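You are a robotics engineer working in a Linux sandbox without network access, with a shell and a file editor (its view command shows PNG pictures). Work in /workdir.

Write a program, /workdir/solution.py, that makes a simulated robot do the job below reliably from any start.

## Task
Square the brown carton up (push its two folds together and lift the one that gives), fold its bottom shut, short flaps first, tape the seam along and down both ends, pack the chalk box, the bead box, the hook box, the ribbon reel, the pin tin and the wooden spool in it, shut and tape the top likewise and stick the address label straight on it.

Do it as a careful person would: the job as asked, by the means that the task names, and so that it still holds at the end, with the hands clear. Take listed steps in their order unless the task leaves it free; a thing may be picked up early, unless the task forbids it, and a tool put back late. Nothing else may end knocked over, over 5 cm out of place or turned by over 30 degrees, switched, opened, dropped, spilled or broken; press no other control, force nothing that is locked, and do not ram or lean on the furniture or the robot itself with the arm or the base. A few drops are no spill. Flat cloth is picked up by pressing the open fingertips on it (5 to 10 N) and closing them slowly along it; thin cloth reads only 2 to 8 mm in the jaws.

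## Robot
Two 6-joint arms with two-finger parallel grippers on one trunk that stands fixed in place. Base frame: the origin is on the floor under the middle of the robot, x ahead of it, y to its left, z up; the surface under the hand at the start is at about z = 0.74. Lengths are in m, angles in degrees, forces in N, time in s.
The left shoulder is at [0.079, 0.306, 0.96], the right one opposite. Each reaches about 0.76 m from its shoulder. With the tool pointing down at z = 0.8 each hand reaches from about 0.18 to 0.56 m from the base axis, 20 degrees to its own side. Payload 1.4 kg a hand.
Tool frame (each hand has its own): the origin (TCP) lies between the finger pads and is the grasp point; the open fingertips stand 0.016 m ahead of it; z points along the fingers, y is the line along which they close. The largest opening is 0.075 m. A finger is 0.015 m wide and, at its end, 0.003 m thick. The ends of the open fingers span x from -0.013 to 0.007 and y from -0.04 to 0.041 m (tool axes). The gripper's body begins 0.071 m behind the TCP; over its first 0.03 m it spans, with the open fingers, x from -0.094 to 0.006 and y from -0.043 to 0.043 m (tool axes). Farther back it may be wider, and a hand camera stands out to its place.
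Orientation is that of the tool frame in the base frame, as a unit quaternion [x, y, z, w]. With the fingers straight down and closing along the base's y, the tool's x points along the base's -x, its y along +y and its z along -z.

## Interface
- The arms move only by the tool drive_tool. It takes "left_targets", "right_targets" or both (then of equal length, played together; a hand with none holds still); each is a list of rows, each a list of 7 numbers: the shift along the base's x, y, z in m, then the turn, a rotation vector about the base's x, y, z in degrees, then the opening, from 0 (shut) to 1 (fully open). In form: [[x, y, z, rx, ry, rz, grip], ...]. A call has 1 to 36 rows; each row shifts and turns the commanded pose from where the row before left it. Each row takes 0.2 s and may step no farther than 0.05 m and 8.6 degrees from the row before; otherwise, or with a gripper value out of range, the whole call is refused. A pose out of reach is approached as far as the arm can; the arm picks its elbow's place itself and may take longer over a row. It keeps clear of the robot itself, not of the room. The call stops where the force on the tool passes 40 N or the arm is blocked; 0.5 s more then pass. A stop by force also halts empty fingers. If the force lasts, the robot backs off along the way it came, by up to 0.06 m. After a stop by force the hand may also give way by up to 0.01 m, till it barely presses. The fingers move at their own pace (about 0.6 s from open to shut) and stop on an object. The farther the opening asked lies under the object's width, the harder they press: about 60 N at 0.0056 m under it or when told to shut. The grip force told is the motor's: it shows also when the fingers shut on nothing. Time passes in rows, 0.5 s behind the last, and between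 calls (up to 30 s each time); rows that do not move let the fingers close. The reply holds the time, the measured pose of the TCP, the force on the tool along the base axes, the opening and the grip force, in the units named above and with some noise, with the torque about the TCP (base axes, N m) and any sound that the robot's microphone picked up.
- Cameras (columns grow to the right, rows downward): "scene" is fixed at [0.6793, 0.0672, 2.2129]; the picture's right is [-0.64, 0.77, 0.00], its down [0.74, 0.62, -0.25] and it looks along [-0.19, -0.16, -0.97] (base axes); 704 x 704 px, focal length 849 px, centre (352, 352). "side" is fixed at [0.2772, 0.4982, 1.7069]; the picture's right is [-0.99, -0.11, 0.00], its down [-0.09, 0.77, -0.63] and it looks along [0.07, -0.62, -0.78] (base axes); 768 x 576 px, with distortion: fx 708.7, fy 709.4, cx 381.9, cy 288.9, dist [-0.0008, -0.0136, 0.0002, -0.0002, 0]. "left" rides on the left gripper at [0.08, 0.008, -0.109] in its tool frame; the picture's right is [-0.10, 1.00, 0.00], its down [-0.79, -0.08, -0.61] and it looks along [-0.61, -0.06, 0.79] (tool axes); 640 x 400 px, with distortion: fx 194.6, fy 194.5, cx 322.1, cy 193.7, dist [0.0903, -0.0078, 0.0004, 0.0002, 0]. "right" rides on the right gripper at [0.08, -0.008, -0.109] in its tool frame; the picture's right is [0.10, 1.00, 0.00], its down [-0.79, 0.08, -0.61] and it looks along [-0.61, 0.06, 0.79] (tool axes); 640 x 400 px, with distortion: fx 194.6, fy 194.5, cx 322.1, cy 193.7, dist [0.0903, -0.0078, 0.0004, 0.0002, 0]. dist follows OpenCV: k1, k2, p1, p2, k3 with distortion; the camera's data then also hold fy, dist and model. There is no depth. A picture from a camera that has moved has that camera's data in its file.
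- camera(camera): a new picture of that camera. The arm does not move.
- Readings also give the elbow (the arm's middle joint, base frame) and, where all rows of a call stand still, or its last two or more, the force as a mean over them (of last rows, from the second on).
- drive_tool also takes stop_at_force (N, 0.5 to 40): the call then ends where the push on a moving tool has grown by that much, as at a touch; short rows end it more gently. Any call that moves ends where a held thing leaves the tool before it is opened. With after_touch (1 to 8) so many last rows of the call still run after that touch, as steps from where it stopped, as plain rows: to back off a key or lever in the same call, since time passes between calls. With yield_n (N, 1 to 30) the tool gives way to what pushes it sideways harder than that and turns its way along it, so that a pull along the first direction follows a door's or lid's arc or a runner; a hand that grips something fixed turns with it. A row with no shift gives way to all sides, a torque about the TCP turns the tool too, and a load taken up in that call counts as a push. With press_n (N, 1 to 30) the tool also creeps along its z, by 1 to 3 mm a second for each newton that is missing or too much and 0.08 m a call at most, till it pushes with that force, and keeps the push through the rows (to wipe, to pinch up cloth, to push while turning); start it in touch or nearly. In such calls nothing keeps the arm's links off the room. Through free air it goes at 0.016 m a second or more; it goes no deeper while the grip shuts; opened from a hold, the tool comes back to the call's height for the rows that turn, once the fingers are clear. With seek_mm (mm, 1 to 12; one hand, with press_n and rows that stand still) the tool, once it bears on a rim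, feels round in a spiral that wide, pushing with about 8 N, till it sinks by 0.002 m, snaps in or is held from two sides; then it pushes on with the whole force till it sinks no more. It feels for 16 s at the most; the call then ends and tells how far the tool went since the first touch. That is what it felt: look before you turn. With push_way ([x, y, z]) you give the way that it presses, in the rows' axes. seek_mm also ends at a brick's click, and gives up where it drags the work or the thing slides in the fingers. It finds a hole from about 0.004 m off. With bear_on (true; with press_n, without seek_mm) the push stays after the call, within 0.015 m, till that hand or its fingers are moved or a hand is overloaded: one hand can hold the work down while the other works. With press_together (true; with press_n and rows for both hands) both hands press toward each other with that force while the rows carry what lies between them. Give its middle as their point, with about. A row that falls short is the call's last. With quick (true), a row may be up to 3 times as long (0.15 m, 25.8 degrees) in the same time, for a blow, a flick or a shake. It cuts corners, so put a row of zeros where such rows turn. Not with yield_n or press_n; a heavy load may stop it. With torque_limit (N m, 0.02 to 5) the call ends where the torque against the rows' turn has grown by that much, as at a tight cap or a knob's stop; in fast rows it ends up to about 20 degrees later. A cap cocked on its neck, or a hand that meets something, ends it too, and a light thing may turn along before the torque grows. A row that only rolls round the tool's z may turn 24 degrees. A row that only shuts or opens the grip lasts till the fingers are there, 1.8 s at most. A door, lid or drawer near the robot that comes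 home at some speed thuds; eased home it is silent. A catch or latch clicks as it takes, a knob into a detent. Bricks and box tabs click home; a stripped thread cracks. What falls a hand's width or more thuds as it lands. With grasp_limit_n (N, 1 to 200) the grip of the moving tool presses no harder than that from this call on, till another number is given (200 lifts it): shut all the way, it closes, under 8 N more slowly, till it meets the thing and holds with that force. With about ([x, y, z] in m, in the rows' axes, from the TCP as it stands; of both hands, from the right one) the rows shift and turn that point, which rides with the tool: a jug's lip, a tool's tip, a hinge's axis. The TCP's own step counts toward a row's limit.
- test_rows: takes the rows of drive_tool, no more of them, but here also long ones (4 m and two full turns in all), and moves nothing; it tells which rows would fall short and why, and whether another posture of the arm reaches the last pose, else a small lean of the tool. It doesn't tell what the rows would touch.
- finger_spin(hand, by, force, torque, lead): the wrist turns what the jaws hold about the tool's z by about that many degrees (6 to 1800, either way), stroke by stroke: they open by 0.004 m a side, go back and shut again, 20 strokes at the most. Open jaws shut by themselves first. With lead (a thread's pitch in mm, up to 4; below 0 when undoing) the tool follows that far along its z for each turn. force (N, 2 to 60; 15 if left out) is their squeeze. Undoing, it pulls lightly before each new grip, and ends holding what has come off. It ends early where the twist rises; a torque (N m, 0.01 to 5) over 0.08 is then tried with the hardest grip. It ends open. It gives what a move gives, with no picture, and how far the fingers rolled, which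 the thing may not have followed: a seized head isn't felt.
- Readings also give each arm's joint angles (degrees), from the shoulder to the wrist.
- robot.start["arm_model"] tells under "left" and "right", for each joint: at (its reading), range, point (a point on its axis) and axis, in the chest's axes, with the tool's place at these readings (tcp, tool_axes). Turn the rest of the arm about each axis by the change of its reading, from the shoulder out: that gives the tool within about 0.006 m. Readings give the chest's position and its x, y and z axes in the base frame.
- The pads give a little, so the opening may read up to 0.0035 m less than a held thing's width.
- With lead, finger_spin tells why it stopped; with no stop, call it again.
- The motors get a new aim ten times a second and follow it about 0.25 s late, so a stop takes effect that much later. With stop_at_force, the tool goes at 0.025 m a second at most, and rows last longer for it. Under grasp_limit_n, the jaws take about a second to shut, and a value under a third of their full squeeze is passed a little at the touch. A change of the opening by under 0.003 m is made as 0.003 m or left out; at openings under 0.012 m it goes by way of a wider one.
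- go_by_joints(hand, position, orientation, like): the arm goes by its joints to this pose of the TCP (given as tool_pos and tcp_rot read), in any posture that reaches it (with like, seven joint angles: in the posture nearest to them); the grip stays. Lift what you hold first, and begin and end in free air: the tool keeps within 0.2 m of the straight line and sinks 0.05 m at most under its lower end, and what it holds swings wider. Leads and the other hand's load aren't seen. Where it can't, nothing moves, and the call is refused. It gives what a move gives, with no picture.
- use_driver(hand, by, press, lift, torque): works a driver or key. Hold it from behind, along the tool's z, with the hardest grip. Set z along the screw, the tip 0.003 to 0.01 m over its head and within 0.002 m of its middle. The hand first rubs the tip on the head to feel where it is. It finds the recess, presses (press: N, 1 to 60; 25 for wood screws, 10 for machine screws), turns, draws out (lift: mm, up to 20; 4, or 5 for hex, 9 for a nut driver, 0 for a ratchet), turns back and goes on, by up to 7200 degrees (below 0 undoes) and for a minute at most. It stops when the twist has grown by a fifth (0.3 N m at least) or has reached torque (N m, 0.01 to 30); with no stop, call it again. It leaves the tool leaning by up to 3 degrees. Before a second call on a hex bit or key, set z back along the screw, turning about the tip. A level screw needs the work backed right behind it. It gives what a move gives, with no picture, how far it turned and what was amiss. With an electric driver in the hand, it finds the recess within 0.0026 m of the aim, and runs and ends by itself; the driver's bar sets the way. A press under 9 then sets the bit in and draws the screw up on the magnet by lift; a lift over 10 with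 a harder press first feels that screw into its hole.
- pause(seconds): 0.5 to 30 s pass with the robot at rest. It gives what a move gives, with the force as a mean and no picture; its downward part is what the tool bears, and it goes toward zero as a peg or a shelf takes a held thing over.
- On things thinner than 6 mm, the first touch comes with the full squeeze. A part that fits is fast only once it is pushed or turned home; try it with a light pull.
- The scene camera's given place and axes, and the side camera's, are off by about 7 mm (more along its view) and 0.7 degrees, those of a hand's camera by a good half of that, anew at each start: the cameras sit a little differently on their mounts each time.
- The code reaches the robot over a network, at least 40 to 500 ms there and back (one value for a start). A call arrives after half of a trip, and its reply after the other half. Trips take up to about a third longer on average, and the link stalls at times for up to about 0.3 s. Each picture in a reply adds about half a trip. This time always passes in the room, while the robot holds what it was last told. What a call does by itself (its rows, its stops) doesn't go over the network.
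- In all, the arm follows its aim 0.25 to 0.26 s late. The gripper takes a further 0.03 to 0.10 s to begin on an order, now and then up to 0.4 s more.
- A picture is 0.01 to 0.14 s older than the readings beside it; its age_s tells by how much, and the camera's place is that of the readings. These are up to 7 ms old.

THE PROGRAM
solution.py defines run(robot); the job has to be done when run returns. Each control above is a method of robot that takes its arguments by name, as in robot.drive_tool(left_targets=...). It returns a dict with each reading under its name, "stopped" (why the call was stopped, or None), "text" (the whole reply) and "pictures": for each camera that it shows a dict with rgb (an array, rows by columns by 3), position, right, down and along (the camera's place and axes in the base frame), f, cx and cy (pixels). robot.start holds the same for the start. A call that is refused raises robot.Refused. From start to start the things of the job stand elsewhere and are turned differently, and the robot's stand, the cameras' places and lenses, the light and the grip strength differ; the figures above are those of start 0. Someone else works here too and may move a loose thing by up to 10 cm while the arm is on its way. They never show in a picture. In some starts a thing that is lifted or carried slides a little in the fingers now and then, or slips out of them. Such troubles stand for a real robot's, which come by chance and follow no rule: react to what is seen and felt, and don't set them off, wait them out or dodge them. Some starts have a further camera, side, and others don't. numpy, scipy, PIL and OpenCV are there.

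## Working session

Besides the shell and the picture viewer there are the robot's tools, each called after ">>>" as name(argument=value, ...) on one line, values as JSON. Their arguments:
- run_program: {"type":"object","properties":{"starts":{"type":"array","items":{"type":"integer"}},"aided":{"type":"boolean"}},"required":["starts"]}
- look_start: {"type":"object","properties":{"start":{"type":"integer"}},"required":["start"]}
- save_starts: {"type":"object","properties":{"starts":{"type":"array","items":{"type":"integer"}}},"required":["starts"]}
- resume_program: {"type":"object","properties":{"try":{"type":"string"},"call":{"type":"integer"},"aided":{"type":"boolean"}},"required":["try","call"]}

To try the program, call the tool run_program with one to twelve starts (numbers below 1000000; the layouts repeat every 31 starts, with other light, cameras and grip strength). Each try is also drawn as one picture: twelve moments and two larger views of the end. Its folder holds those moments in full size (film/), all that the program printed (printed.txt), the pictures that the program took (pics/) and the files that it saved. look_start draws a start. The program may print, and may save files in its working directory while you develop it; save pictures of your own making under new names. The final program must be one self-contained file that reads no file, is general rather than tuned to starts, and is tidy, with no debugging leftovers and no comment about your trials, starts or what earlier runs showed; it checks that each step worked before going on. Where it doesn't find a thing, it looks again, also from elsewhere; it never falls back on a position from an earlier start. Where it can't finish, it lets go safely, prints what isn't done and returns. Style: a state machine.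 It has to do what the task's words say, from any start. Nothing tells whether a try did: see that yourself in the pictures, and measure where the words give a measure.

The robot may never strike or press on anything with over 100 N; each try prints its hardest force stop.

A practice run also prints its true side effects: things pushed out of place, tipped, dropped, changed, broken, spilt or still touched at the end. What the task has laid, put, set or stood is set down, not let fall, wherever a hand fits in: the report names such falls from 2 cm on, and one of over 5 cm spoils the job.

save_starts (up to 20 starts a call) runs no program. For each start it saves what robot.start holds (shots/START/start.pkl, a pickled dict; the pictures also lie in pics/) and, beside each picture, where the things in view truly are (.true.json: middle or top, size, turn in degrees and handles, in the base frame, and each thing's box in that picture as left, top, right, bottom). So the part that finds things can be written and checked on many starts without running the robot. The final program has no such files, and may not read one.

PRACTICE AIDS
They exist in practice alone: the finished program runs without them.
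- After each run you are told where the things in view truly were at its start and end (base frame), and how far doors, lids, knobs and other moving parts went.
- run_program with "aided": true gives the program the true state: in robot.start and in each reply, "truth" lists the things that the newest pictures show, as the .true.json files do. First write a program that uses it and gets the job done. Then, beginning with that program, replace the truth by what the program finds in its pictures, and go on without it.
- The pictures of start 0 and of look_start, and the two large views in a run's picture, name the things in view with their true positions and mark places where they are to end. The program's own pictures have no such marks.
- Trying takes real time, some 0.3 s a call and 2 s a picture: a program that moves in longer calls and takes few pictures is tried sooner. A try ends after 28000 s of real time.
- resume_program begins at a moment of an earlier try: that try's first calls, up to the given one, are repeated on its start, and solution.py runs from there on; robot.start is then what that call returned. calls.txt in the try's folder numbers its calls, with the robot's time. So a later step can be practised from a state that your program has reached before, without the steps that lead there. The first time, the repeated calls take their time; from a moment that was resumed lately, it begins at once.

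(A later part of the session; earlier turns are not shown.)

View /workdir/v/a.png

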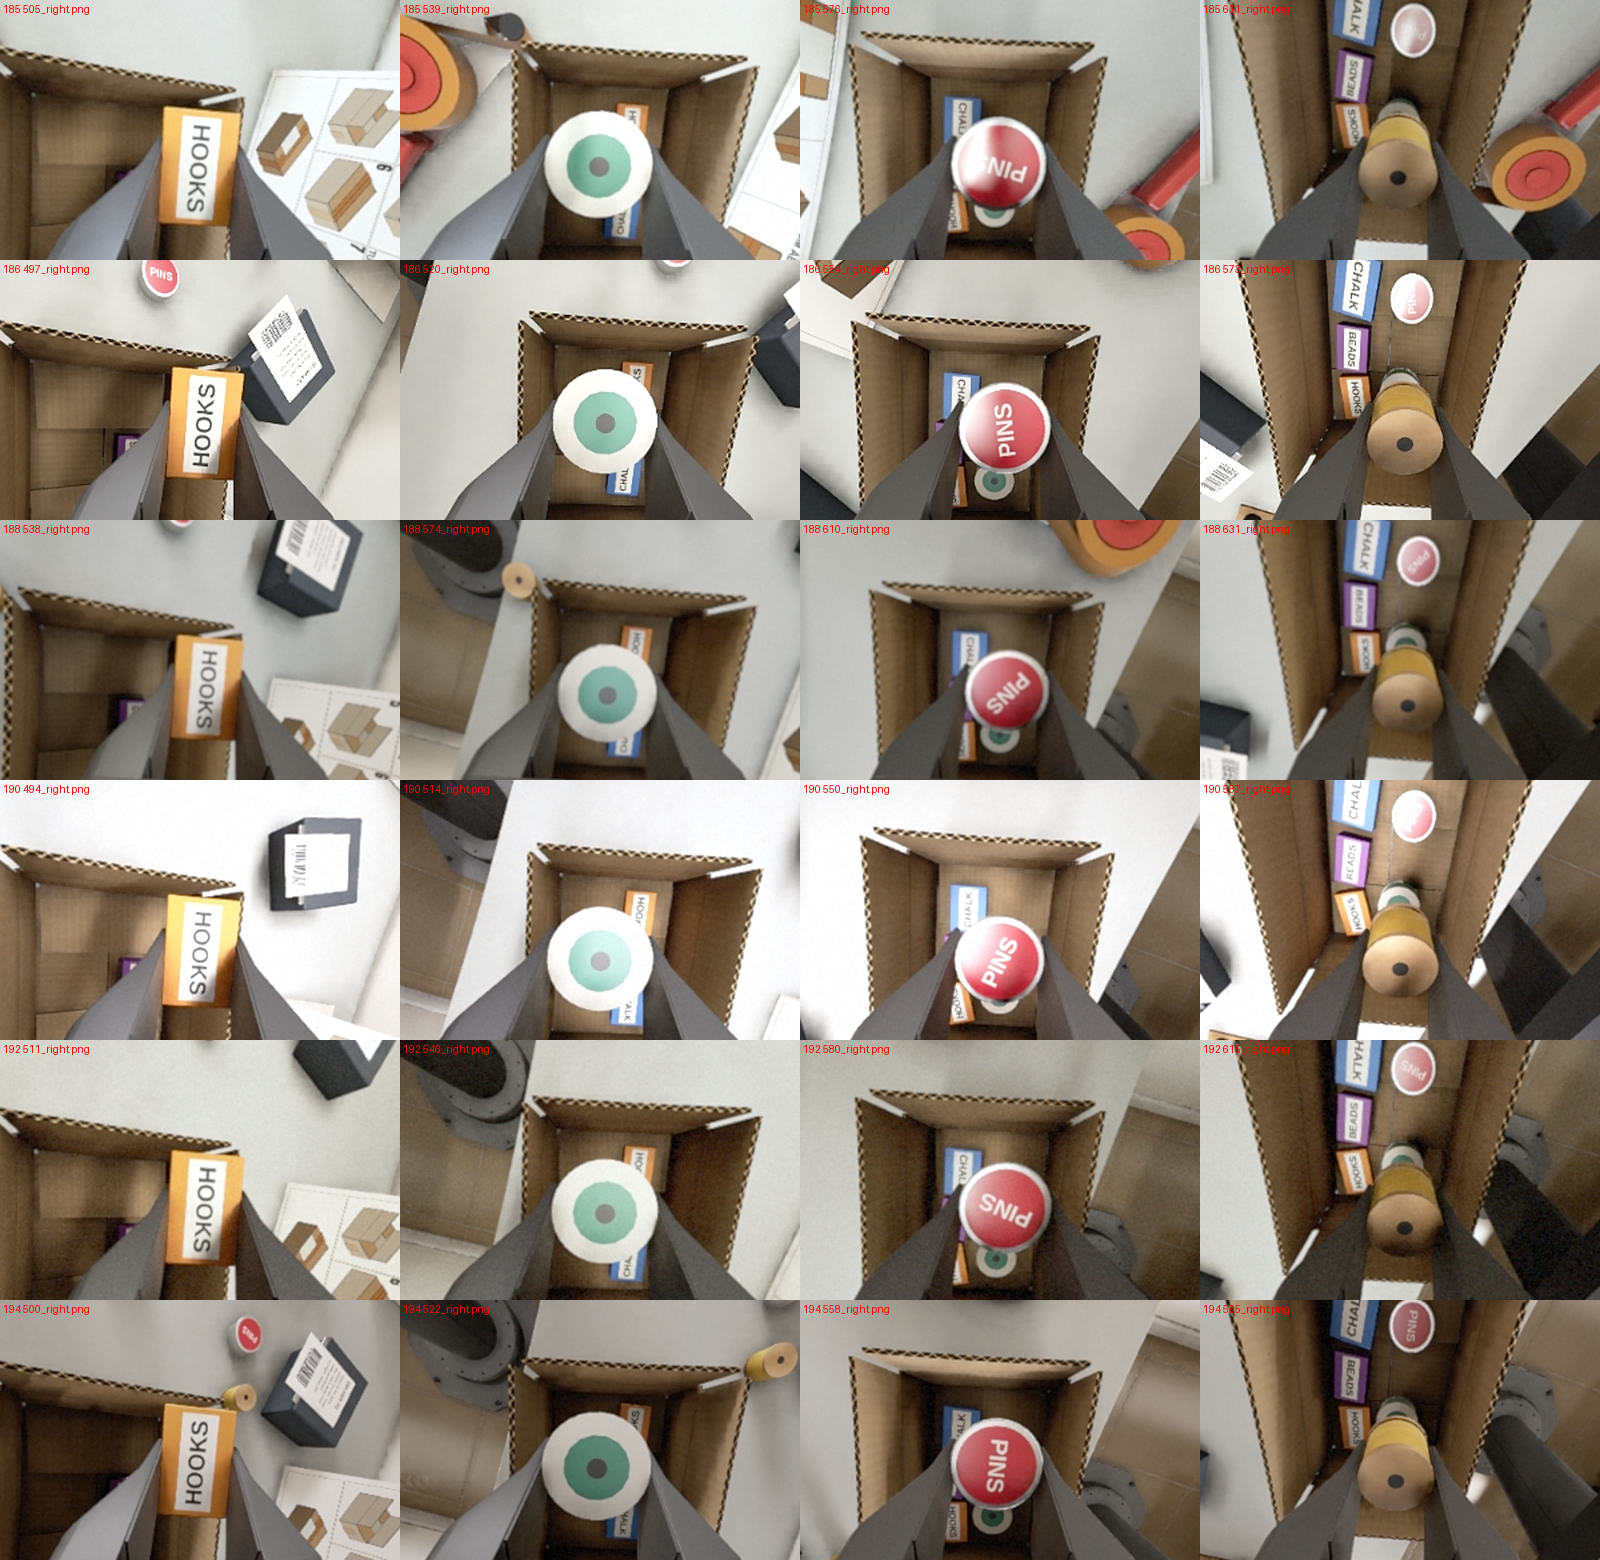

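>>> run_program(starts=[197,198,199,200,201,202,203,204])

```text
start 197: the program ran to its end; ended at 1512 s after 911 calls; force stops 0; side effects: none; picture: runs/129_start197/film.png
truly, at the start (base frame, m): brown carton middle [0.495, -0.043, 0.742], turned -114.0 degrees; chalk box middle [0.635, 0.079, 0.752], turned -32.0 degrees; brown carton inside top [0.454, -0.024, 0.818], turned -114.0 degrees; bead box middle [0.425, 0.212, 0.757], turned -33.0 degrees; hook box middle [0.324, 0.136, 0.75], turned -121.0 degrees; ribbon reel middle [0.511, 0.133, 0.754], turned 117.0 degrees; pin tin middle [0.528, 0.236, 0.753], turned 87.0 degrees; wooden spool middle [0.577, 0.321, 0.76], turned -61.0 degrees; address label middle [0.619, 0.213, 0.815], turned -87.0 degrees; brown carton back bottom flap middle [0.352, -0.143, 0.751], turned to 0.0 degrees (shut 90.0, open 0.0); brown carton right bottom flap middle [0.341, -0.176, 0.744], turned to -0.0 degrees (shut 90.0, open 0.0); brown carton front bottom flap middle [0.414, -0.006, 0.742], turned to 0.0 degrees (shut 90.0, open 0.0); spool rod middle [0.415, 0.375, 0.794], turned -84.0 degrees; cone holder middle [0.323, 0.359, 0.757], turned -84.0 degrees; brown carton back wall middle [0.433, -0.179, 0.751], turned to 178.0 degrees (shut 90.0, open 0.0); brown carton left bottom flap middle [0.432, 0.024, 0.748], turned to 0.0 degrees (shut 90.0, open 0.0)
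truly, at the end (base frame, m): brown carton middle [0.572, -0.167, 0.792], turned -48.0 degrees; chalk box middle [0.585, -0.241, 0.759], turned 128.0 degrees; brown carton inside top [0.515, -0.219, 0.748], turned -48.0 degrees; bead box middle [0.543, -0.19, 0.76], turned 131.0 degrees; hook box middle [0.498, -0.145, 0.757], turned -34.0 degrees; ribbon reel middle [0.466, -0.196, 0.761], turned -124.0 degrees; pin tin middle [0.534, -0.274, 0.76], turned 26.0 degrees; wooden spool middle [0.5, -0.237, 0.764], turned 146.0 degrees; address label middle [0.494, -0.242, 0.845], turned -138.0 degrees; spool rod middle [0.415, 0.375, 0.794], turned -84.0 degrees; spool rod middle [0.456, 0.379, 0.794], turned -84.0 degrees; cone holder middle [0.316, 0.419, 0.757], turned -84.0 degrees; cone holder middle [0.323, 0.359, 0.757], turned -84.0 degrees; cone holder middle [0.309, 0.479, 0.757], turned -84.0 degrees; spool rod middle [0.498, 0.384, 0.794], turned -84.0 degrees; cone holder middle [0.303, 0.538, 0.757], turned -84.0 degrees
truly, parts that move: brown carton back bottom flap turns from 90 (shut) to 0 (open) degrees: 0 at the start, -2.1 to 90.3 on the way, 90 at the end; brown carton right bottom flap turns from 90 (shut) to 0 (open) degrees: -0 at the start, -0.4 to 165.4 on the way, 89.7 at the end; brown carton front bottom flap turns from 90 (shut) to 0 (open) degrees: 0 at the start, -5 to 90.3 on the way, 90 at the end; brown carton back wall turns from 90 (shut) to 0 (open) degrees: 178 at the start, 90 to 178 on the way, 91.9 at the end; brown carton left bottom flap turns from 90 (shut) to 0 (open) degrees: 0 at the start, 0 to 164.7 on the way, 89.7 at the end; brown carton left wall turns from 90 (shut) to 0 (open) degrees: 2 at the start, 2 to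 90 on the way, 88.1 at the end; brown carton left top flap turns from 90 (shut) to 0 (open) degrees: 0 at the start, 0 to 146.5 on the way, 90 at the end; brown carton front top flap turns from 90 (shut) to 0 (open) degrees: 0 at the start, -1.9 to 90.3 on the way, 90.2 at the end
Done.

start 198: the program ran to its end; ended at 1684 s after 966 calls; force stops 0; side effects: none; picture: runs/129_start198/film.png
truly, at the start (base frame, m): brown carton middle [0.429, -0.178, 0.742], turned -89.0 degrees; chalk box middle [0.448, 0.167, 0.752], turned -74.0 degrees; brown carton inside top [0.384, -0.178, 0.818], turned -89.0 degrees; bead box middle [0.423, -0.014, 0.757], turned -129.0 degrees; hook box middle [0.615, -0.03, 0.75], turned 65.0 degrees; ribbon reel middle [0.563, 0.081, 0.754], turned -67.0 degrees; pin tin middle [0.348, 0.027, 0.753], turned 24.0 degrees; wooden spool middle [0.379, 0.144, 0.76], turned -7.0 degrees; address label middle [0.661, 0.132, 0.815], turned -88.0 degrees; brown carton front bottom flap middle [0.34, -0.179, 0.742], turned to 0.0 degrees (shut 90.0, open 0.0); brown carton left bottom flap middle [0.343, -0.144, 0.748], turned to 0.0 degrees (shut 90.0, open 0.0); brown carton back bottom flap middle [0.343, -0.329, 0.751], turned to 0.0 degrees (shut 90.0, open 0.0); brown carton left wall middle [0.428, -0.142, 0.748], turned to 2.0 degrees (shut 90.0, open 0.0); brown carton back wall middle [0.432, -0.327, 0.751], turned to 178.0 degrees (shut 90.0, open 0.0); cone holder middle [0.368, 0.276, 0.757], turned -96.0 degrees; spool rod middle [0.461, 0.271, 0.794], turned -96.0 degrees
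truly, at the end (base frame, m): brown carton middle [0.552, -0.17, 0.792], turned -52.0 degrees; chalk box middle [0.564, -0.245, 0.759], turned -64.0 degrees; brown carton inside top [0.492, -0.217, 0.748], turned -52.0 degrees; bead box middle [0.53, -0.194, 0.76], turned -54.0 degrees; hook box middle [0.486, -0.149, 0.757], turned 133.0 degrees; ribbon reel middle [0.449, -0.195, 0.761], turned -94.0 degrees; pin tin middle [0.507, -0.276, 0.76], turned 22.0 degrees; wooden spool middle [0.476, -0.24, 0.764], turned 105.0 degrees; address label middle [0.476, -0.248, 0.845], turned -141.0 degrees; cone holder middle [0.381, 0.396, 0.757], turned -96.0 degrees; cone holder middle [0.387, 0.455, 0.757], turned -96.0 degrees; cone holder middle [0.374, 0.336, 0.757], turned -96.0 degrees; spool rod middle [0.461, 0.271, 0.794], turned -96.0 degrees; cone holder middle [0.368, 0.276, 0.757], turned -96.0 degrees; spool rod middle [0.502, 0.267, 0.794], turned -96.0 degrees; thread guide bar middle [0.479, 0.485, 0.746], turned -96.0 degrees
truly, parts that move: brown carton front bottom flap turns from 90 (shut) to 0 (open) degrees: 0 at the start, -3.7 to 90.3 on the way, 90 at the end; brown carton left bottom flap turns from 90 (shut) to 0 (open) degrees: 0 at the start, -1.7 to 165.1 on the way, 89.7 at the end; brown carton back bottom flap turns from 90 (shut) to 0 (open) degrees: 0 at the start, -2 to 90.3 on the way, 90 at the end; brown carton left wall turns from 90 (shut) to 0 (open) degrees: 2 at the start, 2 to 89.4 on the way, 88.3 at the end; brown carton back wall turns from 90 (shut) to 0 (open) degrees: 178 at the start, 90.3 to 178 on the way, 91.7 at the end; brown carton front top flap turns from 90 (shut) to 0 (open) degrees: 0 at the start, -1.4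 to 90.3 on the way, 90.2 at the end; brown carton left top flap turns from 90 (shut) to 0 (open) degrees: 0 at the start, -0.4 to 146.5 on the way, 90 at the end; brown carton back top flap turns from 90 (shut) to 0 (open) degrees: 0 at the start, -1 to 90.3 on the way, 90.3 at the end
Trouble in fetch: stopped in row 1 (left hand): the held thing left the tool; the commanded pose is now the measured one
Trouble in fetch: stopped in row 7 (right hand): the held thing left the tool; the commanded pose is now the measured one
Trouble in tape: the carton has been moved
Trouble in take_gun: the tape gun is not where it was seen
Done.

start 199: the program ran to its end; ended at 555 s after 347 calls; force stops 0; side effects: none; picture: runs/129_start199/film.png
truly, at the start (base frame, m): brown carton middle [0.478, -0.051, 0.742], turned -93.0 degrees; chalk box middle [0.445, 0.13, 0.752], turned 64.0 degrees; brown carton inside top [0.433, -0.048, 0.818], turned -93.0 degrees; bead box middle [0.318, 0.271, 0.757], turned -11.0 degrees; hook box middle [0.529, 0.133, 0.75], turned -121.0 degrees; ribbon reel middle [0.405, 0.274, 0.754], turned -13.0 degrees; pin tin middle [0.368, 0.158, 0.753], turned 74.0 degrees; wooden spool middle [0.616, 0.264, 0.76], turned 104.0 degrees; address label middle [0.648, 0.136, 0.815], turned -81.0 degrees; spool rod middle [0.424, 0.354, 0.794], turned -94.0 degrees; cone holder middle [0.331, 0.356, 0.757], turned -94.0 degrees; spool rod middle [0.466, 0.351, 0.794], turned -94.0 degrees; brown carton front bottom flap middle [0.389, -0.046, 0.742], turned to 0.0 degrees (shut 90.0, open 0.0); brown carton left bottom flap middle [0.395, -0.011, 0.748], turned to 0.0 degrees (shut 90.0, open 0.0); spool rod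 middle [0.508, 0.348, 0.794], turned -94.0 degrees; cone holder middle [0.335, 0.416, 0.757], turned -94.0 degrees
truly, at the end (base frame, m): brown carton middle [0.425, -0.278, 0.742], turned -21.0 degrees; chalk box middle [0.445, 0.13, 0.752], turned 64.0 degrees; bead box middle [0.318, 0.271, 0.757], turned -11.0 degrees; hook box middle [0.529, 0.133, 0.75], turned -121.0 degrees; ribbon reel middle [0.405, 0.274, 0.754], turned -13.0 degrees; pin tin middle [0.368, 0.158, 0.753], turned 74.0 degrees; wooden spool middle [0.616, 0.264, 0.76], turned 104.0 degrees; address label middle [0.648, 0.136, 0.815], turned -81.0 degrees; spool rod middle [0.424, 0.354, 0.794], turned -94.0 degrees; brown carton back wall middle [0.427, -0.279, 0.895], turned to 90.9 degrees (shut 90.0, open 0.0); cone holder middle [0.335, 0.416, 0.757], turned -94.0 degrees; spool rod middle [0.466, 0.351, 0.794], turned -94.0 degrees; cone holder middle [0.331, 0.356, 0.757], turned -94.0 degrees; cone holder middle [0.339, 0.476, 0.757], turned -94.0 degrees; brown carton back bottom flap middle [0.396, -0.359, 0.88], turned to 24.3 degrees (shut 90.0, open 0.0); brown carton back top flap middle [0.458, -0.196, 0.895], turned to 0.6 degrees (shut 90.0, open 0.0)
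truly, parts that move: brown carton front bottom flap turns from 90 (shut) to 0 (open) degrees: 0 at the start, -4.9 to 82.4 on the way, 40.9 at the end; brown carton left bottom flap turns from 90 (shut) to 0 (open) degrees: 0 at the start, -0.6 to 167 on the way, 87 at the end; brown carton left wall turns from 90 (shut) to 0 (open) degrees: 2 at the start, 2 to 92.4 on the way, 89.1 at the end; brown carton back bottom flap turns from 90 (shut) to 0 (open) degrees: 0 at the start, -1.8 to 52.2 on the way, 24.3 at the end; brown carton back wall turns from 90 (shut) to 0 (open) degrees: 178 at the start, 87.6 to 178 on the way, 90.9 at the end; brown carton left top flap turns from 90 (shut) to 0 (open) degrees: 0 at the start, 0 to 5.2 on the way, 5.1 at the end; brown carton front top flap turns from 90 (shut) to 0 (open) degrees: 0 at the start, 0 to 1.2 on the way, 1 at the end; brown carton right bottom flap turns from 90 (shut) to 0 (open) degrees: -0 at the start, -1 to 165.1 on the way, 85.1 at the end
Trouble in fold_long: a long flap has not bent
Trouble in fold_long: the carton does not look as it should
Trouble in fold_long: the carton does not look as it should
Trouble in fold_long: the carton does not look as it should
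Trouble in fold_long: the carton does not look as it should
Trouble in fold_long: the carton does not look as it should
Trouble in fold_long: the carton does not look as it should
Trouble in fold_long: the carton does not look as it should
Trouble in fold_long: the carton does not look as it should
Not done: shutting and taping the bottom, packing the chalk box, packing the bead box, packing the hook box, packing the ribbon reel, packing the pin tin, packing the wooden spool, shutting and taping the top, sticking the label on, tidying up.

start 200: the program ran to its end; ended at 1692 s after 870 calls; force stops 0; side effects: none; picture: runs/129_start200/film.png
truly, at the start (base frame, m): brown carton middle [0.514, -0.075, 0.742], turned -82.0 degrees; chalk box middle [0.448, 0.191, 0.752], turned 169.0 degrees; brown carton inside top [0.47, -0.081, 0.818], turned -82.0 degrees; bead box middle [0.621, 0.197, 0.757], turned -106.0 degrees; hook box middle [0.549, 0.182, 0.75], turned 96.0 degrees; ribbon reel middle [0.343, 0.133, 0.754], turned 7.0 degrees; pin tin middle [0.522, 0.095, 0.753], turned -147.0 degrees; wooden spool middle [0.671, -0.023, 0.76], turned -35.0 degrees; address label middle [0.716, 0.092, 0.815], turned -84.0 degrees; brown carton back bottom flap middle [0.447, -0.235, 0.751], turned to 0.0 degrees (shut 90.0, open 0.0); brown carton front bottom flap middle [0.426, -0.087, 0.742], turned to 0.0 degrees (shut 90.0, open 0.0); brown carton left bottom flap middle [0.425, -0.052, 0.748], turned to 0.0 degrees (shut 90.0, open 0.0); brown carton back wall middle [0.535, -0.223, 0.751], turned to 178.0 degrees (shut 90.0, open 0.0); brown carton left wall middle [0.509, -0.04, 0.748], turned to 2.0 degrees (shut 90.0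, open 0.0); cone holder middle [0.388, 0.29, 0.757], turned -94.0 degrees; spool rod middle [0.481, 0.289, 0.794], turned -94.0 degrees
truly, at the end (base frame, m): brown carton middle [0.536, -0.174, 0.792], turned -52.0 degrees; chalk box middle [0.546, -0.249, 0.759], turned -64.0 degrees; brown carton inside top [0.475, -0.221, 0.748], turned -52.0 degrees; bead box middle [0.504, -0.191, 0.76], turned -59.0 degrees; hook box middle [0.463, -0.144, 0.757], turned 134.0 degrees; ribbon reel middle [0.429, -0.19, 0.761], turned 2.0 degrees; pin tin middle [0.487, -0.273, 0.76], turned 161.0 degrees; wooden spool middle [0.456, -0.233, 0.764], turned -2.0 degrees; address label middle [0.455, -0.246, 0.845], turned -142.0 degrees; cone holder middle [0.396, 0.41, 0.757], turned -94.0 degrees; cone holder middle [0.4, 0.47, 0.757], turned -94.0 degrees; cone holder middle [0.392, 0.35, 0.757], turned -94.0 degrees; cone holder middle [0.388, 0.29, 0.757], turned -94.0 degrees; spool rod middle [0.481, 0.289, 0.794], turned -94.0 degrees; felt pad middle [0.406, 0.546, 0.744], turned -94.0 degrees; brown carton back top flap middle [0.446, -0.247, 0.843], turned to 90.2 degrees (shut 90.0, open 0.0)
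truly, parts that move: brown carton back bottom flap turns from 90 (shut) to 0 (open) degrees: 0 at the start, -1.5 to 90.3 on the way, 90 at the end; brown carton front bottom flap turns from 90 (shut) to 0 (open) degrees: 0 at the start, -5.8 to 90.3 on the way, 90 at the end; brown carton left bottom flap turns from 90 (shut) to 0 (open) degrees: 0 at the start, -0.5 to 163.3 on the way, 89.7 at the end; brown carton back wall turns from 90 (shut) to 0 (open) degrees: 178 at the start, 90 to 178 on the way, 91.3 at the end; brown carton left wall turns from 90 (shut) to 0 (open) degrees: 2 at the start, 2 to 90 on the way, 88.7 at the end; brown carton back top flap turns from 90 (shut) to 0 (open) degrees: 0 at the start, -1 to 90.3 on the way, 90.2 at the end; brown carton front top flap turns from 90 (shut) to 0 (open) degrees: 0 at the start, -0.6 to 90.3 on the way, 90.2 at the end; brown carton left top flap turns from 90 (shut) to 0 (open) degrees: 0 at the start, -1.7 to 146.6 on the way, 89.9 at the end
Trouble in fold_short: there is no room to bend a flap
Trouble in take_gun: stopped in row 7 (right hand): the held thing left the tool; the commanded pose is now the measured one
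Trouble in stow: stopped in row 6 (right hand): the held thing left the tool; the commanded pose is now the measured one
Done.

start 201: the program ran to its end; ended at 1649 s after 896 calls; force stops 0; side effects: none; picture: runs/129_start201/film.png
truly, at the start (base frame, m): brown carton middle [0.347, -0.28, 0.742], turned -114.0 degrees; chalk box middle [0.515, 0.084, 0.752], turned 167.0 degrees; brown carton inside top [0.307, -0.261, 0.818], turned -114.0 degrees; bead box middle [0.266, 0.042, 0.757], turned 14.0 degrees; hook box middle [0.515, -0.117, 0.75], turned 87.0 degrees; ribbon reel middle [0.288, -0.081, 0.754], turned -36.0 degrees; pin tin middle [0.372, -0.089, 0.753], turned -13.0 degrees; wooden spool middle [0.427, 0.048, 0.76], turned 162.0 degrees; address label middle [0.594, -0.018, 0.815], turned -96.0 degrees; cone holder middle [0.312, 0.358, 0.757], turned -96.0 degrees; cone holder middle [0.306, 0.298, 0.757], turned -96.0 degrees; felt pad middle [0.319, 0.434, 0.744], turned -96.0 degrees; thread guide bar middle [0.403, 0.389, 0.746], turned -96.0 degrees; cone holder middle [0.3, 0.239, 0.757], turned -96.0 degrees; felt pad middle [0.327, 0.516, 0.744], turned -96.0 degrees; brown carton left wall middle [0.362, -0.248, 0.748], turned to 2.0 degrees (shut 90.0, open 0.0)
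truly, at the end (base frame, m): brown carton middle [0.515, -0.151, 0.792], turned -56.0 degrees; chalk box middle [0.517, -0.224, 0.759], turned 118.0 degrees; brown carton inside top [0.452, -0.193, 0.748], turned -56.0 degrees; bead box middle [0.488, -0.172, 0.76], turned -59.0 degrees; hook box middle [0.449, -0.116, 0.757], turned 136.0 degrees; ribbon reel middle [0.409, -0.163, 0.761], turned 157.0 degrees; pin tin middle [0.463, -0.252, 0.76], turned 88.0 degrees; wooden spool middle [0.436, -0.211, 0.764], turned -17.0 degrees; address label middle [0.427, -0.215, 0.845], turned -150.0 degrees; cone holder middle [0.306, 0.298, 0.757], turned -96.0 degrees; thread guide bar middle [0.403, 0.389, 0.746], turned -96.0 degrees; cone holder middle [0.3, 0.239, 0.757], turned -96.0 degrees; brown carton back top flap middle [0.422, -0.219, 0.843], turned to 90.3 degrees (shut 90.0, open 0.0); spool rod middle [0.387, 0.175, 0.794], turned -96.0 degrees; brown carton left top flap middle [0.413, -0.133, 0.839], turned to 90.0 degrees (shut 90.0, open 0.0); thread stand base middle [0.519, 0.398, 0.756], turned -96.0 degrees
truly, parts that move: brown carton left wall turns from 90 (shut) to 0 (open) degrees: 2 at the start, 2 to 89.8 on the way, 87.8 at the end; brown carton left bottom flap turns from 90 (shut) to 0 (open) degrees: 0 at the start, -1.8 to 165.2 on the way, 89.7 at the end; brown carton front bottom flap turns from 90 (shut) to 0 (open) degrees: 0 at the start, -3.7 to 90.3 on the way, 90 at the end; brown carton back bottom flap turns from 90 (shut) to 0 (open) degrees: 0 at the start, -12 to 90.3 on the way, 90 at the end; brown carton left top flap turns from 90 (shut) to 0 (open) degrees: 0 at the start, -0.7 to 146.6 on the way, 90 at the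 end; brown carton front top flap turns from 90 (shut) to 0 (open) degrees: 0 at the start, -0.5 to 90.3 on the way, 90.2 at the end; brown carton back wall turns from 90 (shut) to 0 (open) degrees: 178 at the start, 89.9 to 178 on the way, 92.2 at the end; brown carton back top flap turns from 90 (shut) to 0 (open) degrees: 0 at the start, -0.5 to 90.3 on the way, 90.3 at the end
Trouble in tape: stopped in row 30 (right hand): the held thing left the tool; the commanded pose is now the measured one
Done.

start 202: the program ran to its end; ended at 1594 s after 880 calls; force stops 0; side effects: none; picture: runs/129_start202/film.png
truly, at the start (base frame, m): brown carton middle [0.431, -0.122, 0.742], turned -86.0 degrees; chalk box middle [0.266, 0.022, 0.752], turned -166.0 degrees; brown carton inside top [0.387, -0.125, 0.818], turned -86.0 degrees; bead box middle [0.279, 0.111, 0.757], turned 15.0 degrees; hook box middle [0.496, 0.079, 0.75], turned 34.0 degrees; ribbon reel middle [0.31, 0.235, 0.754], turned 18.0 degrees; pin tin middle [0.382, 0.17, 0.753], turned -86.0 degrees; wooden spool middle [0.418, 0.228, 0.76], turned -174.0 degrees; address label middle [0.594, 0.14, 0.815], turned -86.0 degrees; brown carton left bottom flap middle [0.344, -0.093, 0.748], turned to 0.0 degrees (shut 90.0, open 0.0); brown carton front bottom flap middle [0.343, -0.128, 0.742], turned to 0.0 degrees (shut 90.0, open 0.0); brown carton left wall middle [0.429, -0.087, 0.748], turned to 2.0 degrees (shut 90.0, open 0.0); spool rod middle [0.377, 0.305, 0.794], turned -86.0 degrees; brown carton back bottom flap middle [0.353, -0.278, 0.751], turned to 0.0 degrees (shut 90.0, open 0.0); cone holder middle [0.284, 0.294, 0.757], turned -86.0 degrees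; spool rod middle [0.418, 0.308, 0.794], turned -86.0 degrees
truly, at the end (base frame, m): brown carton middle [0.549, -0.191, 0.792], turned -53.0 degrees; chalk box middle [0.555, -0.261, 0.759], turned -61.0 degrees; bead box middle [0.52, -0.211, 0.76], turned 119.0 degrees; hook box middle [0.477, -0.163, 0.757], turned 136.0 degrees; ribbon reel middle [0.445, -0.212, 0.761], turned 50.0 degrees; pin tin middle [0.503, -0.292, 0.76], turned 45.0 degrees; wooden spool middle [0.473, -0.257, 0.764], turned -63.0 degrees; address label middle [0.467, -0.259, 0.845], turned -145.0 degrees; spool rod middle [0.377, 0.305, 0.794], turned -86.0 degrees; spool rod middle [0.418, 0.308, 0.794], turned -86.0 degrees; cone holder middle [0.276, 0.413, 0.757], turned -86.0 degrees; cone holder middle [0.28, 0.354, 0.757], turned -86.0 degrees; cone holder middle [0.272, 0.473, 0.757], turned -86.0 degrees; spool rod middle [0.46, 0.311, 0.794], turned -86.0 degrees; cone holder middle [0.284, 0.294, 0.757], turned -86.0 degrees; thread guide bar middle [0.357, 0.519, 0.746], turned -86.0 degrees
truly, parts that move: brown carton left bottom flap turns from 90 (shut) to 0 (open) degrees: 0 at the start, -0.9 to 165.3 on the way, 89.7 at the end; brown carton front bottom flap turns from 90 (shut) to 0 (open) degrees: 0 at the start, -3.6 to 90.3 on the way, 90 at the end; brown carton left wall turns from 90 (shut) to 0 (open) degrees: 2 at the start, 2 to 90 on the way, 87.7 at the end; brown carton back bottom flap turns from 90 (shut) to 0 (open) degrees: 0 at the start, -2 to 90.3 on the way, 90 at the end; brown carton left top flap turns from 90 (shut) to 0 (open) degrees: 0 at the start, 0 to 146.6 on the way, 90 at the end; brown carton front top flap turns from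 90 (shut) to 0 (open) degrees: 0 at the start, -2.6 to 90.3 on the way, 90.2 at the end; brown carton back wall turns from 90 (shut) to 0 (open) degrees: 178 at the start, 90 to 178 on the way, 92.3 at the end; brown carton back top flap turns from 90 (shut) to 0 (open) degrees: 0 at the start, -0.9 to 90.3 on the way, 90.3 at the end
Done.

start 203: the program ran to its end; ended at 1525 s after 875 calls; force stops 0; side effects: none; picture: runs/129_start203/film.png
truly, at the start (base frame, m): brown carton middle [0.498, -0.207, 0.742], turned -97.0 degrees; chalk box middle [0.454, 0.016, 0.752], turned -136.0 degrees; brown carton inside top [0.453, -0.202, 0.818], turned -97.0 degrees; bead box middle [0.486, 0.095, 0.757], turned -176.0 degrees; hook box middle [0.689, -0.026, 0.75], turned -180.0 degrees; ribbon reel middle [0.422, 0.159, 0.754], turned 178.0 degrees; pin tin middle [0.572, -0.031, 0.753], turned 24.0 degrees; wooden spool middle [0.577, 0.145, 0.76], turned -119.0 degrees; address label middle [0.755, 0.067, 0.815], turned -95.0 degrees; brown carton left bottom flap middle [0.417, -0.162, 0.748], turned to 0.0 degrees (shut 90.0, open 0.0); brown carton front bottom flap middle [0.409, -0.196, 0.742], turned to 0.0 degrees (shut 90.0, open 0.0); brown carton left wall middle [0.502, -0.172, 0.748], turned to 2.0 degrees (shut 90.0, open 0.0); brown carton back bottom flap middle [0.392, -0.345, 0.751], turned to 0.0 degrees (shut 90.0, open 0.0); cone holder middle [0.453, 0.435, 0.757], turned -96.0 degrees; cone holder middle [0.447, 0.375, 0.757], turned -96.0 degrees; brown carton back wall middle [0.48, -0.356, 0.751], turned to 178.0 degrees (shut 90.0, open 0.0)
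truly, at the end (base frame, m): brown carton middle [0.537, -0.169, 0.792], turned -52.0 degrees; chalk box middle [0.541, -0.24, 0.759], turned -59.0 degrees; brown carton inside top [0.477, -0.217, 0.748], turned -52.0 degrees; bead box middle [0.508, -0.189, 0.76], turned 125.0 degrees; hook box middle [0.468, -0.143, 0.757], turned -45.0 degrees; ribbon reel middle [0.431, -0.19, 0.761], turned -86.0 degrees; pin tin middle [0.487, -0.27, 0.76], turned 60.0 degrees; wooden spool middle [0.459, -0.232, 0.764], turned 0.0 degrees; address label middle [0.458, -0.234, 0.845], turned -142.0 degrees; cone holder middle [0.447, 0.375, 0.757], turned -96.0 degrees; cone holder middle [0.453, 0.435, 0.757], turned -96.0 degrees; cone holder middle [0.441, 0.315, 0.757], turned -96.0 degrees; brown carton back top flap middle [0.449, -0.244, 0.843], turned to 90.3 degrees (shut 90.0, open 0.0); felt pad middle [0.461, 0.51, 0.744], turned -96.0 degrees; cone holder middle [0.434, 0.256, 0.757], turned -96.0 degrees; brown carton left top flap middle [0.433, -0.16, 0.839], turned to 90.0 degrees (shut 90.0, open 0.0)
truly, parts that move: brown carton left bottom flap turns from 90 (shut) to 0 (open) degrees: 0 at the start, -1.1 to 162.3 on the way, 89.7 at the end; brown carton front bottom flap turns from 90 (shut) to 0 (open) degrees: 0 at the start, -3.1 to 90.3 on the way, 90 at the end; brown carton left wall turns from 90 (shut) to 0 (open) degrees: 2 at the start, 2 to 89.9 on the way, 88.3 at the end; brown carton back bottom flap turns from 90 (shut) to 0 (open) degrees: 0 at the start, -1.9 to 90.3 on the way, 90 at the end; brown carton back wall turns from 90 (shut) to 0 (open) degrees: 178 at the start, 89.4 to 178 on the way, 91.7 at the end; brown carton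 left top flap turns from 90 (shut) to 0 (open) degrees: 0 at the start, -0.4 to 146.6 on the way, 90 at the end; brown carton front top flap turns from 90 (shut) to 0 (open) degrees: 0 at the start, -0.5 to 90.3 on the way, 90.2 at the end; brown carton right bottom flap turns from 90 (shut) to 0 (open) degrees: -0 at the start, -0 to 163.9 on the way, 89.7 at the end
Trouble in fetch: the fingers missed the ribbon reel
Trouble in fetch: the ribbon reel is not where it was seen
Done.

start 204: the program ran to its end; ended at 1592 s after 877 calls; force stops 0; side effects: none; picture: runs/129_start204/film.png
truly, at the start (base frame, m): brown carton middle [0.494, -0.138, 0.742], turned -66.0 degrees; chalk box middle [0.315, -0.002, 0.752], turned 98.0 degrees; brown carton inside top [0.453, -0.156, 0.818], turned -66.0 degrees; bead box middle [0.539, 0.172, 0.757], turned 30.0 degrees; hook box middle [0.449, 0.107, 0.75], turned -69.0 degrees; ribbon reel middle [0.292, 0.207, 0.754], turned -39.0 degrees; pin tin middle [0.368, 0.244, 0.753], turned 91.0 degrees; wooden spool middle [0.443, 0.219, 0.76], turned -151.0 degrees; address label middle [0.641, 0.184, 0.815], turned -79.0 degrees; spool rod middle [0.415, 0.335, 0.794], turned -90.0 degrees; spool rod middle [0.457, 0.335, 0.794], turned -90.0 degrees; cone holder middle [0.322, 0.331, 0.757], turned -90.0 degrees; brown carton left bottom flap middle [0.402, -0.14, 0.748], turned to 0.0 degrees (shut 90.0, open 0.0); brown carton front bottom flap middle [0.412, -0.173, 0.742], turned to 0.0 degrees (shut 90.0, open 0.0); spool rod middle [0.499, 0.335, 0.794], turned -90.0 degrees; rod block middle [0.51, 0.335, 0.754], turned -90.0 degrees
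truly, at the end (base frame, m): brown carton middle [0.541, -0.191, 0.792], turned -53.0 degrees; chalk box middle [0.548, -0.261, 0.759], turned -61.0 degrees; brown carton inside top [0.48, -0.237, 0.748], turned -53.0 degrees; bead box middle [0.507, -0.206, 0.76], turned 127.0 degrees; hook box middle [0.467, -0.159, 0.757], turned -54.0 degrees; ribbon reel middle [0.429, -0.2, 0.761], turned -29.0 degrees; pin tin middle [0.496, -0.292, 0.76], turned -136.0 degrees; wooden spool middle [0.463, -0.254, 0.764], turned -35.0 degrees; address label middle [0.46, -0.259, 0.845], turned -143.0 degrees; spool rod middle [0.415, 0.335, 0.794], turned -90.0 degrees; cone holder middle [0.323, 0.391, 0.757], turned -90.0 degrees; spool rod middle [0.457, 0.335, 0.794], turned -90.0 degrees; cone holder middle [0.323, 0.451, 0.757], turned -90.0 degrees; cone holder middle [0.322, 0.331, 0.757], turned -90.0 degrees; cone holder middle [0.323, 0.511, 0.757], turned -90.0 degrees; spool rod middle [0.499, 0.335, 0.794], turned -90.0 degrees
truly, parts that move: brown carton left bottom flap turns from 90 (shut) to 0 (open) degrees: 0 at the start, -0.3 to 163 on the way, 89.7 at the end; brown carton front bottom flap turns from 90 (shut) to 0 (open) degrees: 0 at the start, -2.3 to 90.3 on the way, 90 at the end; brown carton left wall turns from 90 (shut) to 0 (open) degrees: 2 at the start, 2 to 89.8 on the way, 88.6 at the end; brown carton left top flap turns from 90 (shut) to 0 (open) degrees: 0 at the start, -0.6 to 146.5 on the way, 90 at the end; brown carton front top flap turns from 90 (shut) to 0 (open) degrees: 0 at the start, -1.5 to 90.3 on the way, 90.2 at the end; brown carton back bottom flap turns from 90 (shut) to 0 (open) degrees: 0 at the start, -1.5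 to 90.3 on the way, 90 at the end; brown carton back wall turns from 90 (shut) to 0 (open) degrees: 178 at the start, 90.2 to 178 on the way, 91.4 at the end; brown carton back top flap turns from 90 (shut) to 0 (open) degrees: 0 at the start, -0.9 to 90.3 on the way, 90.3 at the end
Done.
```

```bash
cd /workdir && ls runs/129_start199/pics/*.png | xargs -n1 basename | sort -V | awk -F_ '$1>150' | tr '\n' ' ' | sed 's/.png//g'; echo; sed -n 175,260p runs/129_start199/calls.txt | awk '{printf "%s:%s:%s ", $1,$2,substr($4,1,1)}'; echo; sed -n 360,425p solution.py; sed -n 1110,1142p solution.py; sed -n 1230,1362p solution.py
```

```text
151_right 156_scene 157_left 158_right 159_scene 161_scene 162_left 163_right 175_scene 176_left 177_right 180_scene 181_left 182_right 194_scene 195_left 196_right 199_scene 200_left 201_right 207_scene 208_left 209_right 211_scene 212_left 213_right 227_scene 228_left 229_right 242_scene 243_left 244_right 245_scene 247_scene 248_left 249_right 261_scene 262_left 263_right 265_scene 266_left 267_right 277_scene 278_left 279_right 286_scene 287_left 288_right 289_scene 290_scene 293_scene 294_left 295_right 306_scene 307_left 308_right 315_scene 316_left 317_right 324_scene 325_left 326_right 333_scene 334_left 335_right 342_scene 343_left 344_right 351_scene 352_left 353_right 360_scene 361_left 362_right 369_scene 370_left 371_right 
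175:258.5:c 176:258.7:c 177:259.1:c 178:266.6:d 179:270.0:d 180:272.1:d 181:274.0:d 182:274.1:c 183:274.3:c 184:274.4:c 185:278.1:d 186:278.2:c 187:278.4:c 188:278.5:c 189:279.8:d 190:280.6:d 191:282.4:d 192:283.9:d 193:284.9:d 194:286.4:d 195:287.5:d 196:288.4:d 197:289.4:d 198:291.4:d 199:295.9:d 200:297.8:d 201:297.9:c 202:298.0:c 203:298.2:c 204:300.3:d 205:302.1:d 206:303.5:d 207:304.5:d 208:305.4:d 209:307.0:d 210:308.0:d 211:309.0:d 212:311.0:d 213:314.4:d 214:317.4:d 215:317.5:c 216:317.7:c 217:317.8:c 218:318.4:c 219:322.1:d 220:322.2:c 221:322.4:c 222:322.5:c 223:324.4:d 224:325.4:d 225:326.3:d 226:330.5:d 227:333.9:d 228:336.6:d 229:338.1:d 230:339.3:d 231:343.0:d 232:344.2:d 233:344.3:c 234:344.5:c 235:344.7:c 236:347.6:d 237:347.8:c 238:348.0:c 239:348.2:c 240:350.0:d 241:351.2:d 242:352.2:d 243:354.0:d 244:357.4:d 245:360.1:d 246:361.3:d 247:362.5:d 248:364.6:d 249:364.7:c 250:364.9:c 251:365.0:c 252:366.9:d 253:368.4:d 254:370.8:d 255:375.2:d 256:379.4:d 257:382.1:d 258:382.2:c 259:382.3:c 260:382.5:c 
SHUT = dict.fromkeys(SIDES, 90.0)
RIM = {'L': 0.0475, 'R': 0.0475, 'N': 0.051, 'F': 0.051}
SPAN = {'L': WIDTH / 2, 'R': WIDTH / 2, 'N': LENGTH / 2, 'F': LENGTH / 2}
RING = np.array([(x, y, 0) for x in np.linspace(-1, 1, 9) for y in np.linspace(-1, 1, 7) if max(abs(x), abs(y)) == 1])
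SHELL = np.array([p for p in itertools.product(*(np.linspace(-1, 1, n) for n in (9, 7, 9))) if np.abs(p).max() == 1])


class Carton:
    """Pose and shape of the carton.

    Its frame sits in the middle of the near long wall: x runs along that wall to the right, y across
    to the far wall and z toward the end that is worked on. The sides are Left, Right, Near and Far.
    A flap's angle is 0 in line with its wall and 90 when shut. Sealed: the other end is shut."""

    def __init__(self, T, skew, flaps=None, sealed=False):
        self.T, self.skew, self.sealed = T, skew, sealed
        self.flaps = dict.fromkeys(SIDES, 0.0) | (flaps or {})
        self.e, self.f, self.w = T[:3, :3].T
        self.g = T[:3, :3] @ heading(skew)
        self.middle = T[:3, 3] + WIDTH / 2 * self.g
        self.yaw = azimuth(self.e)
        self.top = self.middle + (RIM['N'] + BOARD) * self.w

    def but(self, T=None, skew=None, **flaps):
        return Carton(self.T if T is None else T, self.skew if skew is None else skew, self.flaps | flaps, self.sealed)

    def nudged(self, d):
        """The carton after a shift (3), a turn about its middle (3) and changes of skew (1) and flaps (4)."""
        T = shifted(about(self.middle, spin(d[3:6])) @ self.T, d[:3])
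        return self.but(T, self.skew + d[6], **{k: self.flaps[k] + x for k, x in zip(SIDES, d[7:])})

    def hinge(self, k):
        """The middle of a flap's crease, the inward normal of its wall and the crease's direction."""
        if k in 'LR':
            s = 1 if k == 'R' else -1
            return self.middle + s * LENGTH / 2 * self.e + RIM[k] * self.w, s * cross(self.w, self.g), self.g
        s = 1 if k == 'F' else -1
        return self.middle + s * WIDTH / 2 * self.g + RIM[k] * self.w, -s * self.f, self.e

    def blocks(self, without=''):
        """The boards: for each side its flap at the working end, its wall and its other flap."""
        out = []
        for k in SIDES:
            p, n, t = self.hinge(k)
            for i, (root, way, angle, size) in enumerate([
                    (p, self.w, self.flaps[k], FLAP), (p, -self.w, 0, 2 * RIM[k]),
                    (p - 2 * RIM[k] * self.w, -self.w, 90 * self.sealed, FLAP)]):
                c, s = cos_sin(angle)
                along, outward = c * way + s * n, s * way - c * n
                T = frame(root + size / 2 * along + BOARD / 2 * outward, np.column_stack([t, along, outward]))
                if i or k not in without:
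                    out.append(Block(T, (SPAN[k] - (SLOT if i != 1 else 0), size / 2, BOARD / 2), True))
        return out

    def points(self):
        """Points all over the walls, the straight flaps and both ends."""
        along, across, up = SHELL.T
        low, high = (RIM['N'] + (BOARD if shut else FLAP) for shut in (self.sealed, min(self.flaps.values()) > 80))
        return (self.middle + np.outer(along * (LENGTH / 2 + BOARD), self.e) + np.outer(across * (WIDTH / 2 + BOARD), self.g)
                + np.outer((up + 1) / 2 * (low + high) - low, self.w))

    def solid(self):
        """One block round the squared carton without the flaps of its working end."""
        open_end = 0 if self.sealed else FLAP / 2
        half = vec(LENGTH / 2, WIDTH / 2, RIM['N'] + open_end) + BOARD
        return Block(frame(self.middle - open_end * self.w, self.T[:3, :3]), half, True)

# ---------------------------------------------------------------- poses for the work on the carton

def lying_flat(middle, yaw):
    e = heading(yaw)
    return Carton(frame(vec(*middle[:2], TABLE + BOARD) - WIDTH / 2 * e, np.column_stack([e, UP, cross(e, UP)])), 2)


def upright(middle, yaw, sealed, **flaps):
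    z = TABLE + RIM['N'] + (BOARD if sealed else FLAP)
    return Carton(frame(vec(*middle[:2], z) - WIDTH / 2 * heading(yaw + 90), rz(yaw)), 90, flaps, sealed)


def near_foot(C):
    return vec(*(C.T[:3, 3] - BOARD * C.f)[:2], TABLE)


def tilted(C, angle):
    """A standing carton, tipped toward the robot over its near lower edge."""
    return C.but(about(near_foot(C), turn(C.e, angle)) @ C.T)


def rolled_up(C):
    """The standing carton that would become this lying one if it were tipped over."""
    standing_here = upright(C.middle, C.yaw, C.sealed).but(skew=C.skew)
    return standing_here.but(shifted(standing_here.T, (C.T - tilted(standing_here, 90).T)[:3, 3] * (1, 1, 0)))


def free_room(C, room, blocks):
    """How many millimetres the carton stays clear of the blocks and of the table's front edge."""
    P = np.maximum(C.points(), (-math.inf, -math.inf, TABLE + 0.012))
    return 1000 * min(distances(P, blocks).min() - 0.008, room.inland(P) - 0.005)



def on_far_flap(C, dip, roll, above=0.0):
    """The hand with its jaws round the edge of the far flap, or with their middle that much above it."""
    R = pointing(C.yaw + 90, dip, roll)
    edge = C.hinge('F')[0] + FLAP * turn(C.e, C.flaps['F']) @ C.w + BOARD / 2 * C.f
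    return frame(edge + 0.011 * R[:, 2] + above * cross(C.e, R[:, 2]), R)


def raising(C, end, dip, roll, height):
    """Carton and hand on the way from lying or standing to standing elsewhere, held by the far flap from the third step on.

    The flap of a lying carton first rests on the lower jaw."""
    if C.w[2] < 0.5:
        start, steps = rolled_up(C), [(0, 90, 0, 0.008), (0, 78, 0, 0.015), (0, 62, 0, 0.008), (0.15, 50, 0.7 * height, 0), (0.6, 38, height, 0)]
    else:
        start, steps = C, [(0, 0, 0, 0)] * 3 + [(0, 14, 0, 0), (0, 26, height, 0)]
    poses = []
    for share, tilt, lift, above in steps + [(1, 26, height, 0), (1, 14, 0.002, 0), (1, 7, 0, 0)]:
        c = tilted(start.but(blend(start.T, end.T, share)), tilt)
        c = c.but(shifted(c.T, lift * UP), **C.flaps)
        poses.append((c, on_far_flap(c, float(np.clip(94 - tilt, dip, 79 if poses else 69)), roll, above)))
    return poses


def before_shearing(goal):
    """Where an open carton is first set down, as squaring it draws it to the left."""
    return goal.but(shifted(goal.T, (0 if goal.sealed else 0.018) * goal.e))


def set_down(leaning, roll):
    return on_far_flap(tilted(leaning, -6), 71 if leaning.sealed else 78, roll)


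def plan_raising(C, end, blocks):
    def margins(option):
        steps = raising(C, end, *option)
        for T in (backed(steps[0][1], 0.035), backed(set_down(steps[-1][0], option[1]), 0.036)):
            yield comfort({'right': T}, 0.04, blocks) + 4
        for c, T in steps[::-1]:
            yield comfort({'right': T}, 0, blocks)
        for c, T in steps[3:-1]:
            yield 1000 * distances(c.points(), blocks).min()

    return best(variants((30, 37, 44), (-90, 90), (0.02, 0.06)), margins, 8)


SWING_HEIGHT, PIVOT, HANDLE = 0.09, (-0.058, -0.032), (0.0, 0.03)


def ends(C, place, out=0.0, lift=0.0):
    """The points of the two end walls at a place across the carton and up from its middle."""
    return {h: C.middle + place[0] * C.g + (place[1] + lift) * UP - SIDE[h] * (END + out) * C.e for h in HANDS}


def plan_carry(C, goal, blocks):
    stations = [(ends(c, HANDLE, out), blocks + [c.solid()]) for c in (C, goal) for out in (0, 0.02)]
    return plan_clamp(stations, variants((10, 35, 55, 70, 85), (55, 45, 65, 75), ROLLS))


def plan_drag(tops, gain, blocks):
    """How a hand presses on one of the tops of a thing that cannot be taken, and the way that it draws it.

    Tops and gain depend on that way. The gain tells how much better off the thing is after it."""
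    def options(way):
        return [(hand, tipped(p, pointing(azimuth(p - arm_base(hand)) + swing, dip, roll)), way) for hand in HANDS[::-1] for p in tops(way)
                for dip, swing, roll in variants((55, 42, 70, 30, 20), (0, -25, 25, -50, 50), (0, 90, -90))]

    def margins(option):
        hand, T, way = option
        for d in (0 * way, 0.035 * UP, way):
            yield comfort({hand: shifted(T, d)}, 0, blocks)

    ways = sorted((0.08 * heading(az) for az in range(0, 360, 15)), key=gain, reverse=True)
    return best((option for way in ways[:5] for option in options(way)), margins, 5)


def plan_carton_drag(C, goal, room, blocks):
    def gain(way):
        return 2 * min(free_room(C.but(shifted(C.T, way)), room, blocks), 15) - 1000 * math.dist(C.middle + way, goal.middle)

    return plan_drag(lambda way: [C.top - 0.3 * way + along * C.e for along in (0, 0.06, -0.06)], gain, blocks + [C.solid()])


def swung(C, angle):
    return C.but(shifted(about(ends(C, PIVOT)['left'], turn(C.e, -angle)) @ C.T, SWING_HEIGHT * UP))


def turned_over(C):
    """The lying carton that a standing one swings into. Its open end is now the one that is worked on."""
    T = swung(C, 90).T @ frame(WIDTH * heading(C.skew), rx(180))
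    return Carton(shifted(T, (TABLE + BOARD - T[2, 3]) * UP - 0.05 * C.f), 180 - C.skew, sealed=True)


def plan_swing(C, blocks, tried=()):
    around = blocks + [Block(frame(C.middle, rz(C.yaw)), (END, 0.17, 0.2), True)]
    stations = [(ends(C, np.add(PIVOT, (ahead, 0)), *place), around) for ahead, *place in ((0, 0, 0), (0.045, 0, SWING_HEIGHT), (0, 0.02, 0))]
    return plan_clamp(stations, [option for option in BITING if option not in tried], 8)


def bent(C, k, T, angle):
    """Where a hand that holds a flap comes to be when the flap is bent inward by an angle."""
    p, n, _ = C.hinge(k)
    return about(p, turn(cross(UP, n), angle)) @ T


BEND, PRESS, DEPTH = {'L': 48, 'R': 48, 'N': 88, 'F': 88}, 128, 0.034


def flap_hold(C, k, hand, lean, along, s):
    """The hand on an upright flap: from above near its middle, from the side near its end."""
    p, n, t = C.hinge(k)
    if along < 0.09:
        return frame(p + 0.063 * UP - BOARD / 2 * n + along * t, axes(turn(n, lean) @ -UP, s * n))
    return frame(p + 0.06 * UP - BOARD / 2 * n - along * SIDE[hand] * t, axes(heading(azimuth(SIDE[hand] * t), lean), s * n))


def plan_bend(C, k, angle, blocks, goal=None):
    """A hand and its hold on a flap, with which it can draw the carton to the goal and bend the flap."""
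    goal = goal or C
    here, there = (blocks + c.blocks(without=k) for c in (C, goal))
    if k in 'LR' or angle < 0:
        holds = variants(HANDS[::-1], (0, 15, -15, 30, -30, 45, -45), (0, -0.025, 0.025), (1, -1))
    else:
        holds = [(hand, *hold) for hand in HANDS for hold in variants((20, 10, 30, 0, 40), [0.098], (1, -1))]

    def margins(hold):
        first, last, left = (bent(c, k, flap_hold(c, k, *hold), a) for c, a in ((C, C.flaps[k]), (goal, angle), (goal, 0.55 * angle)))
        for pose, around in ((last, there), (backed(first, 0.045), here), (first, here), (backed(left, 0.04), there)):
            yield comfort({hold[0]: pose}, 0.03, around)

    return best(holds, margins)
```

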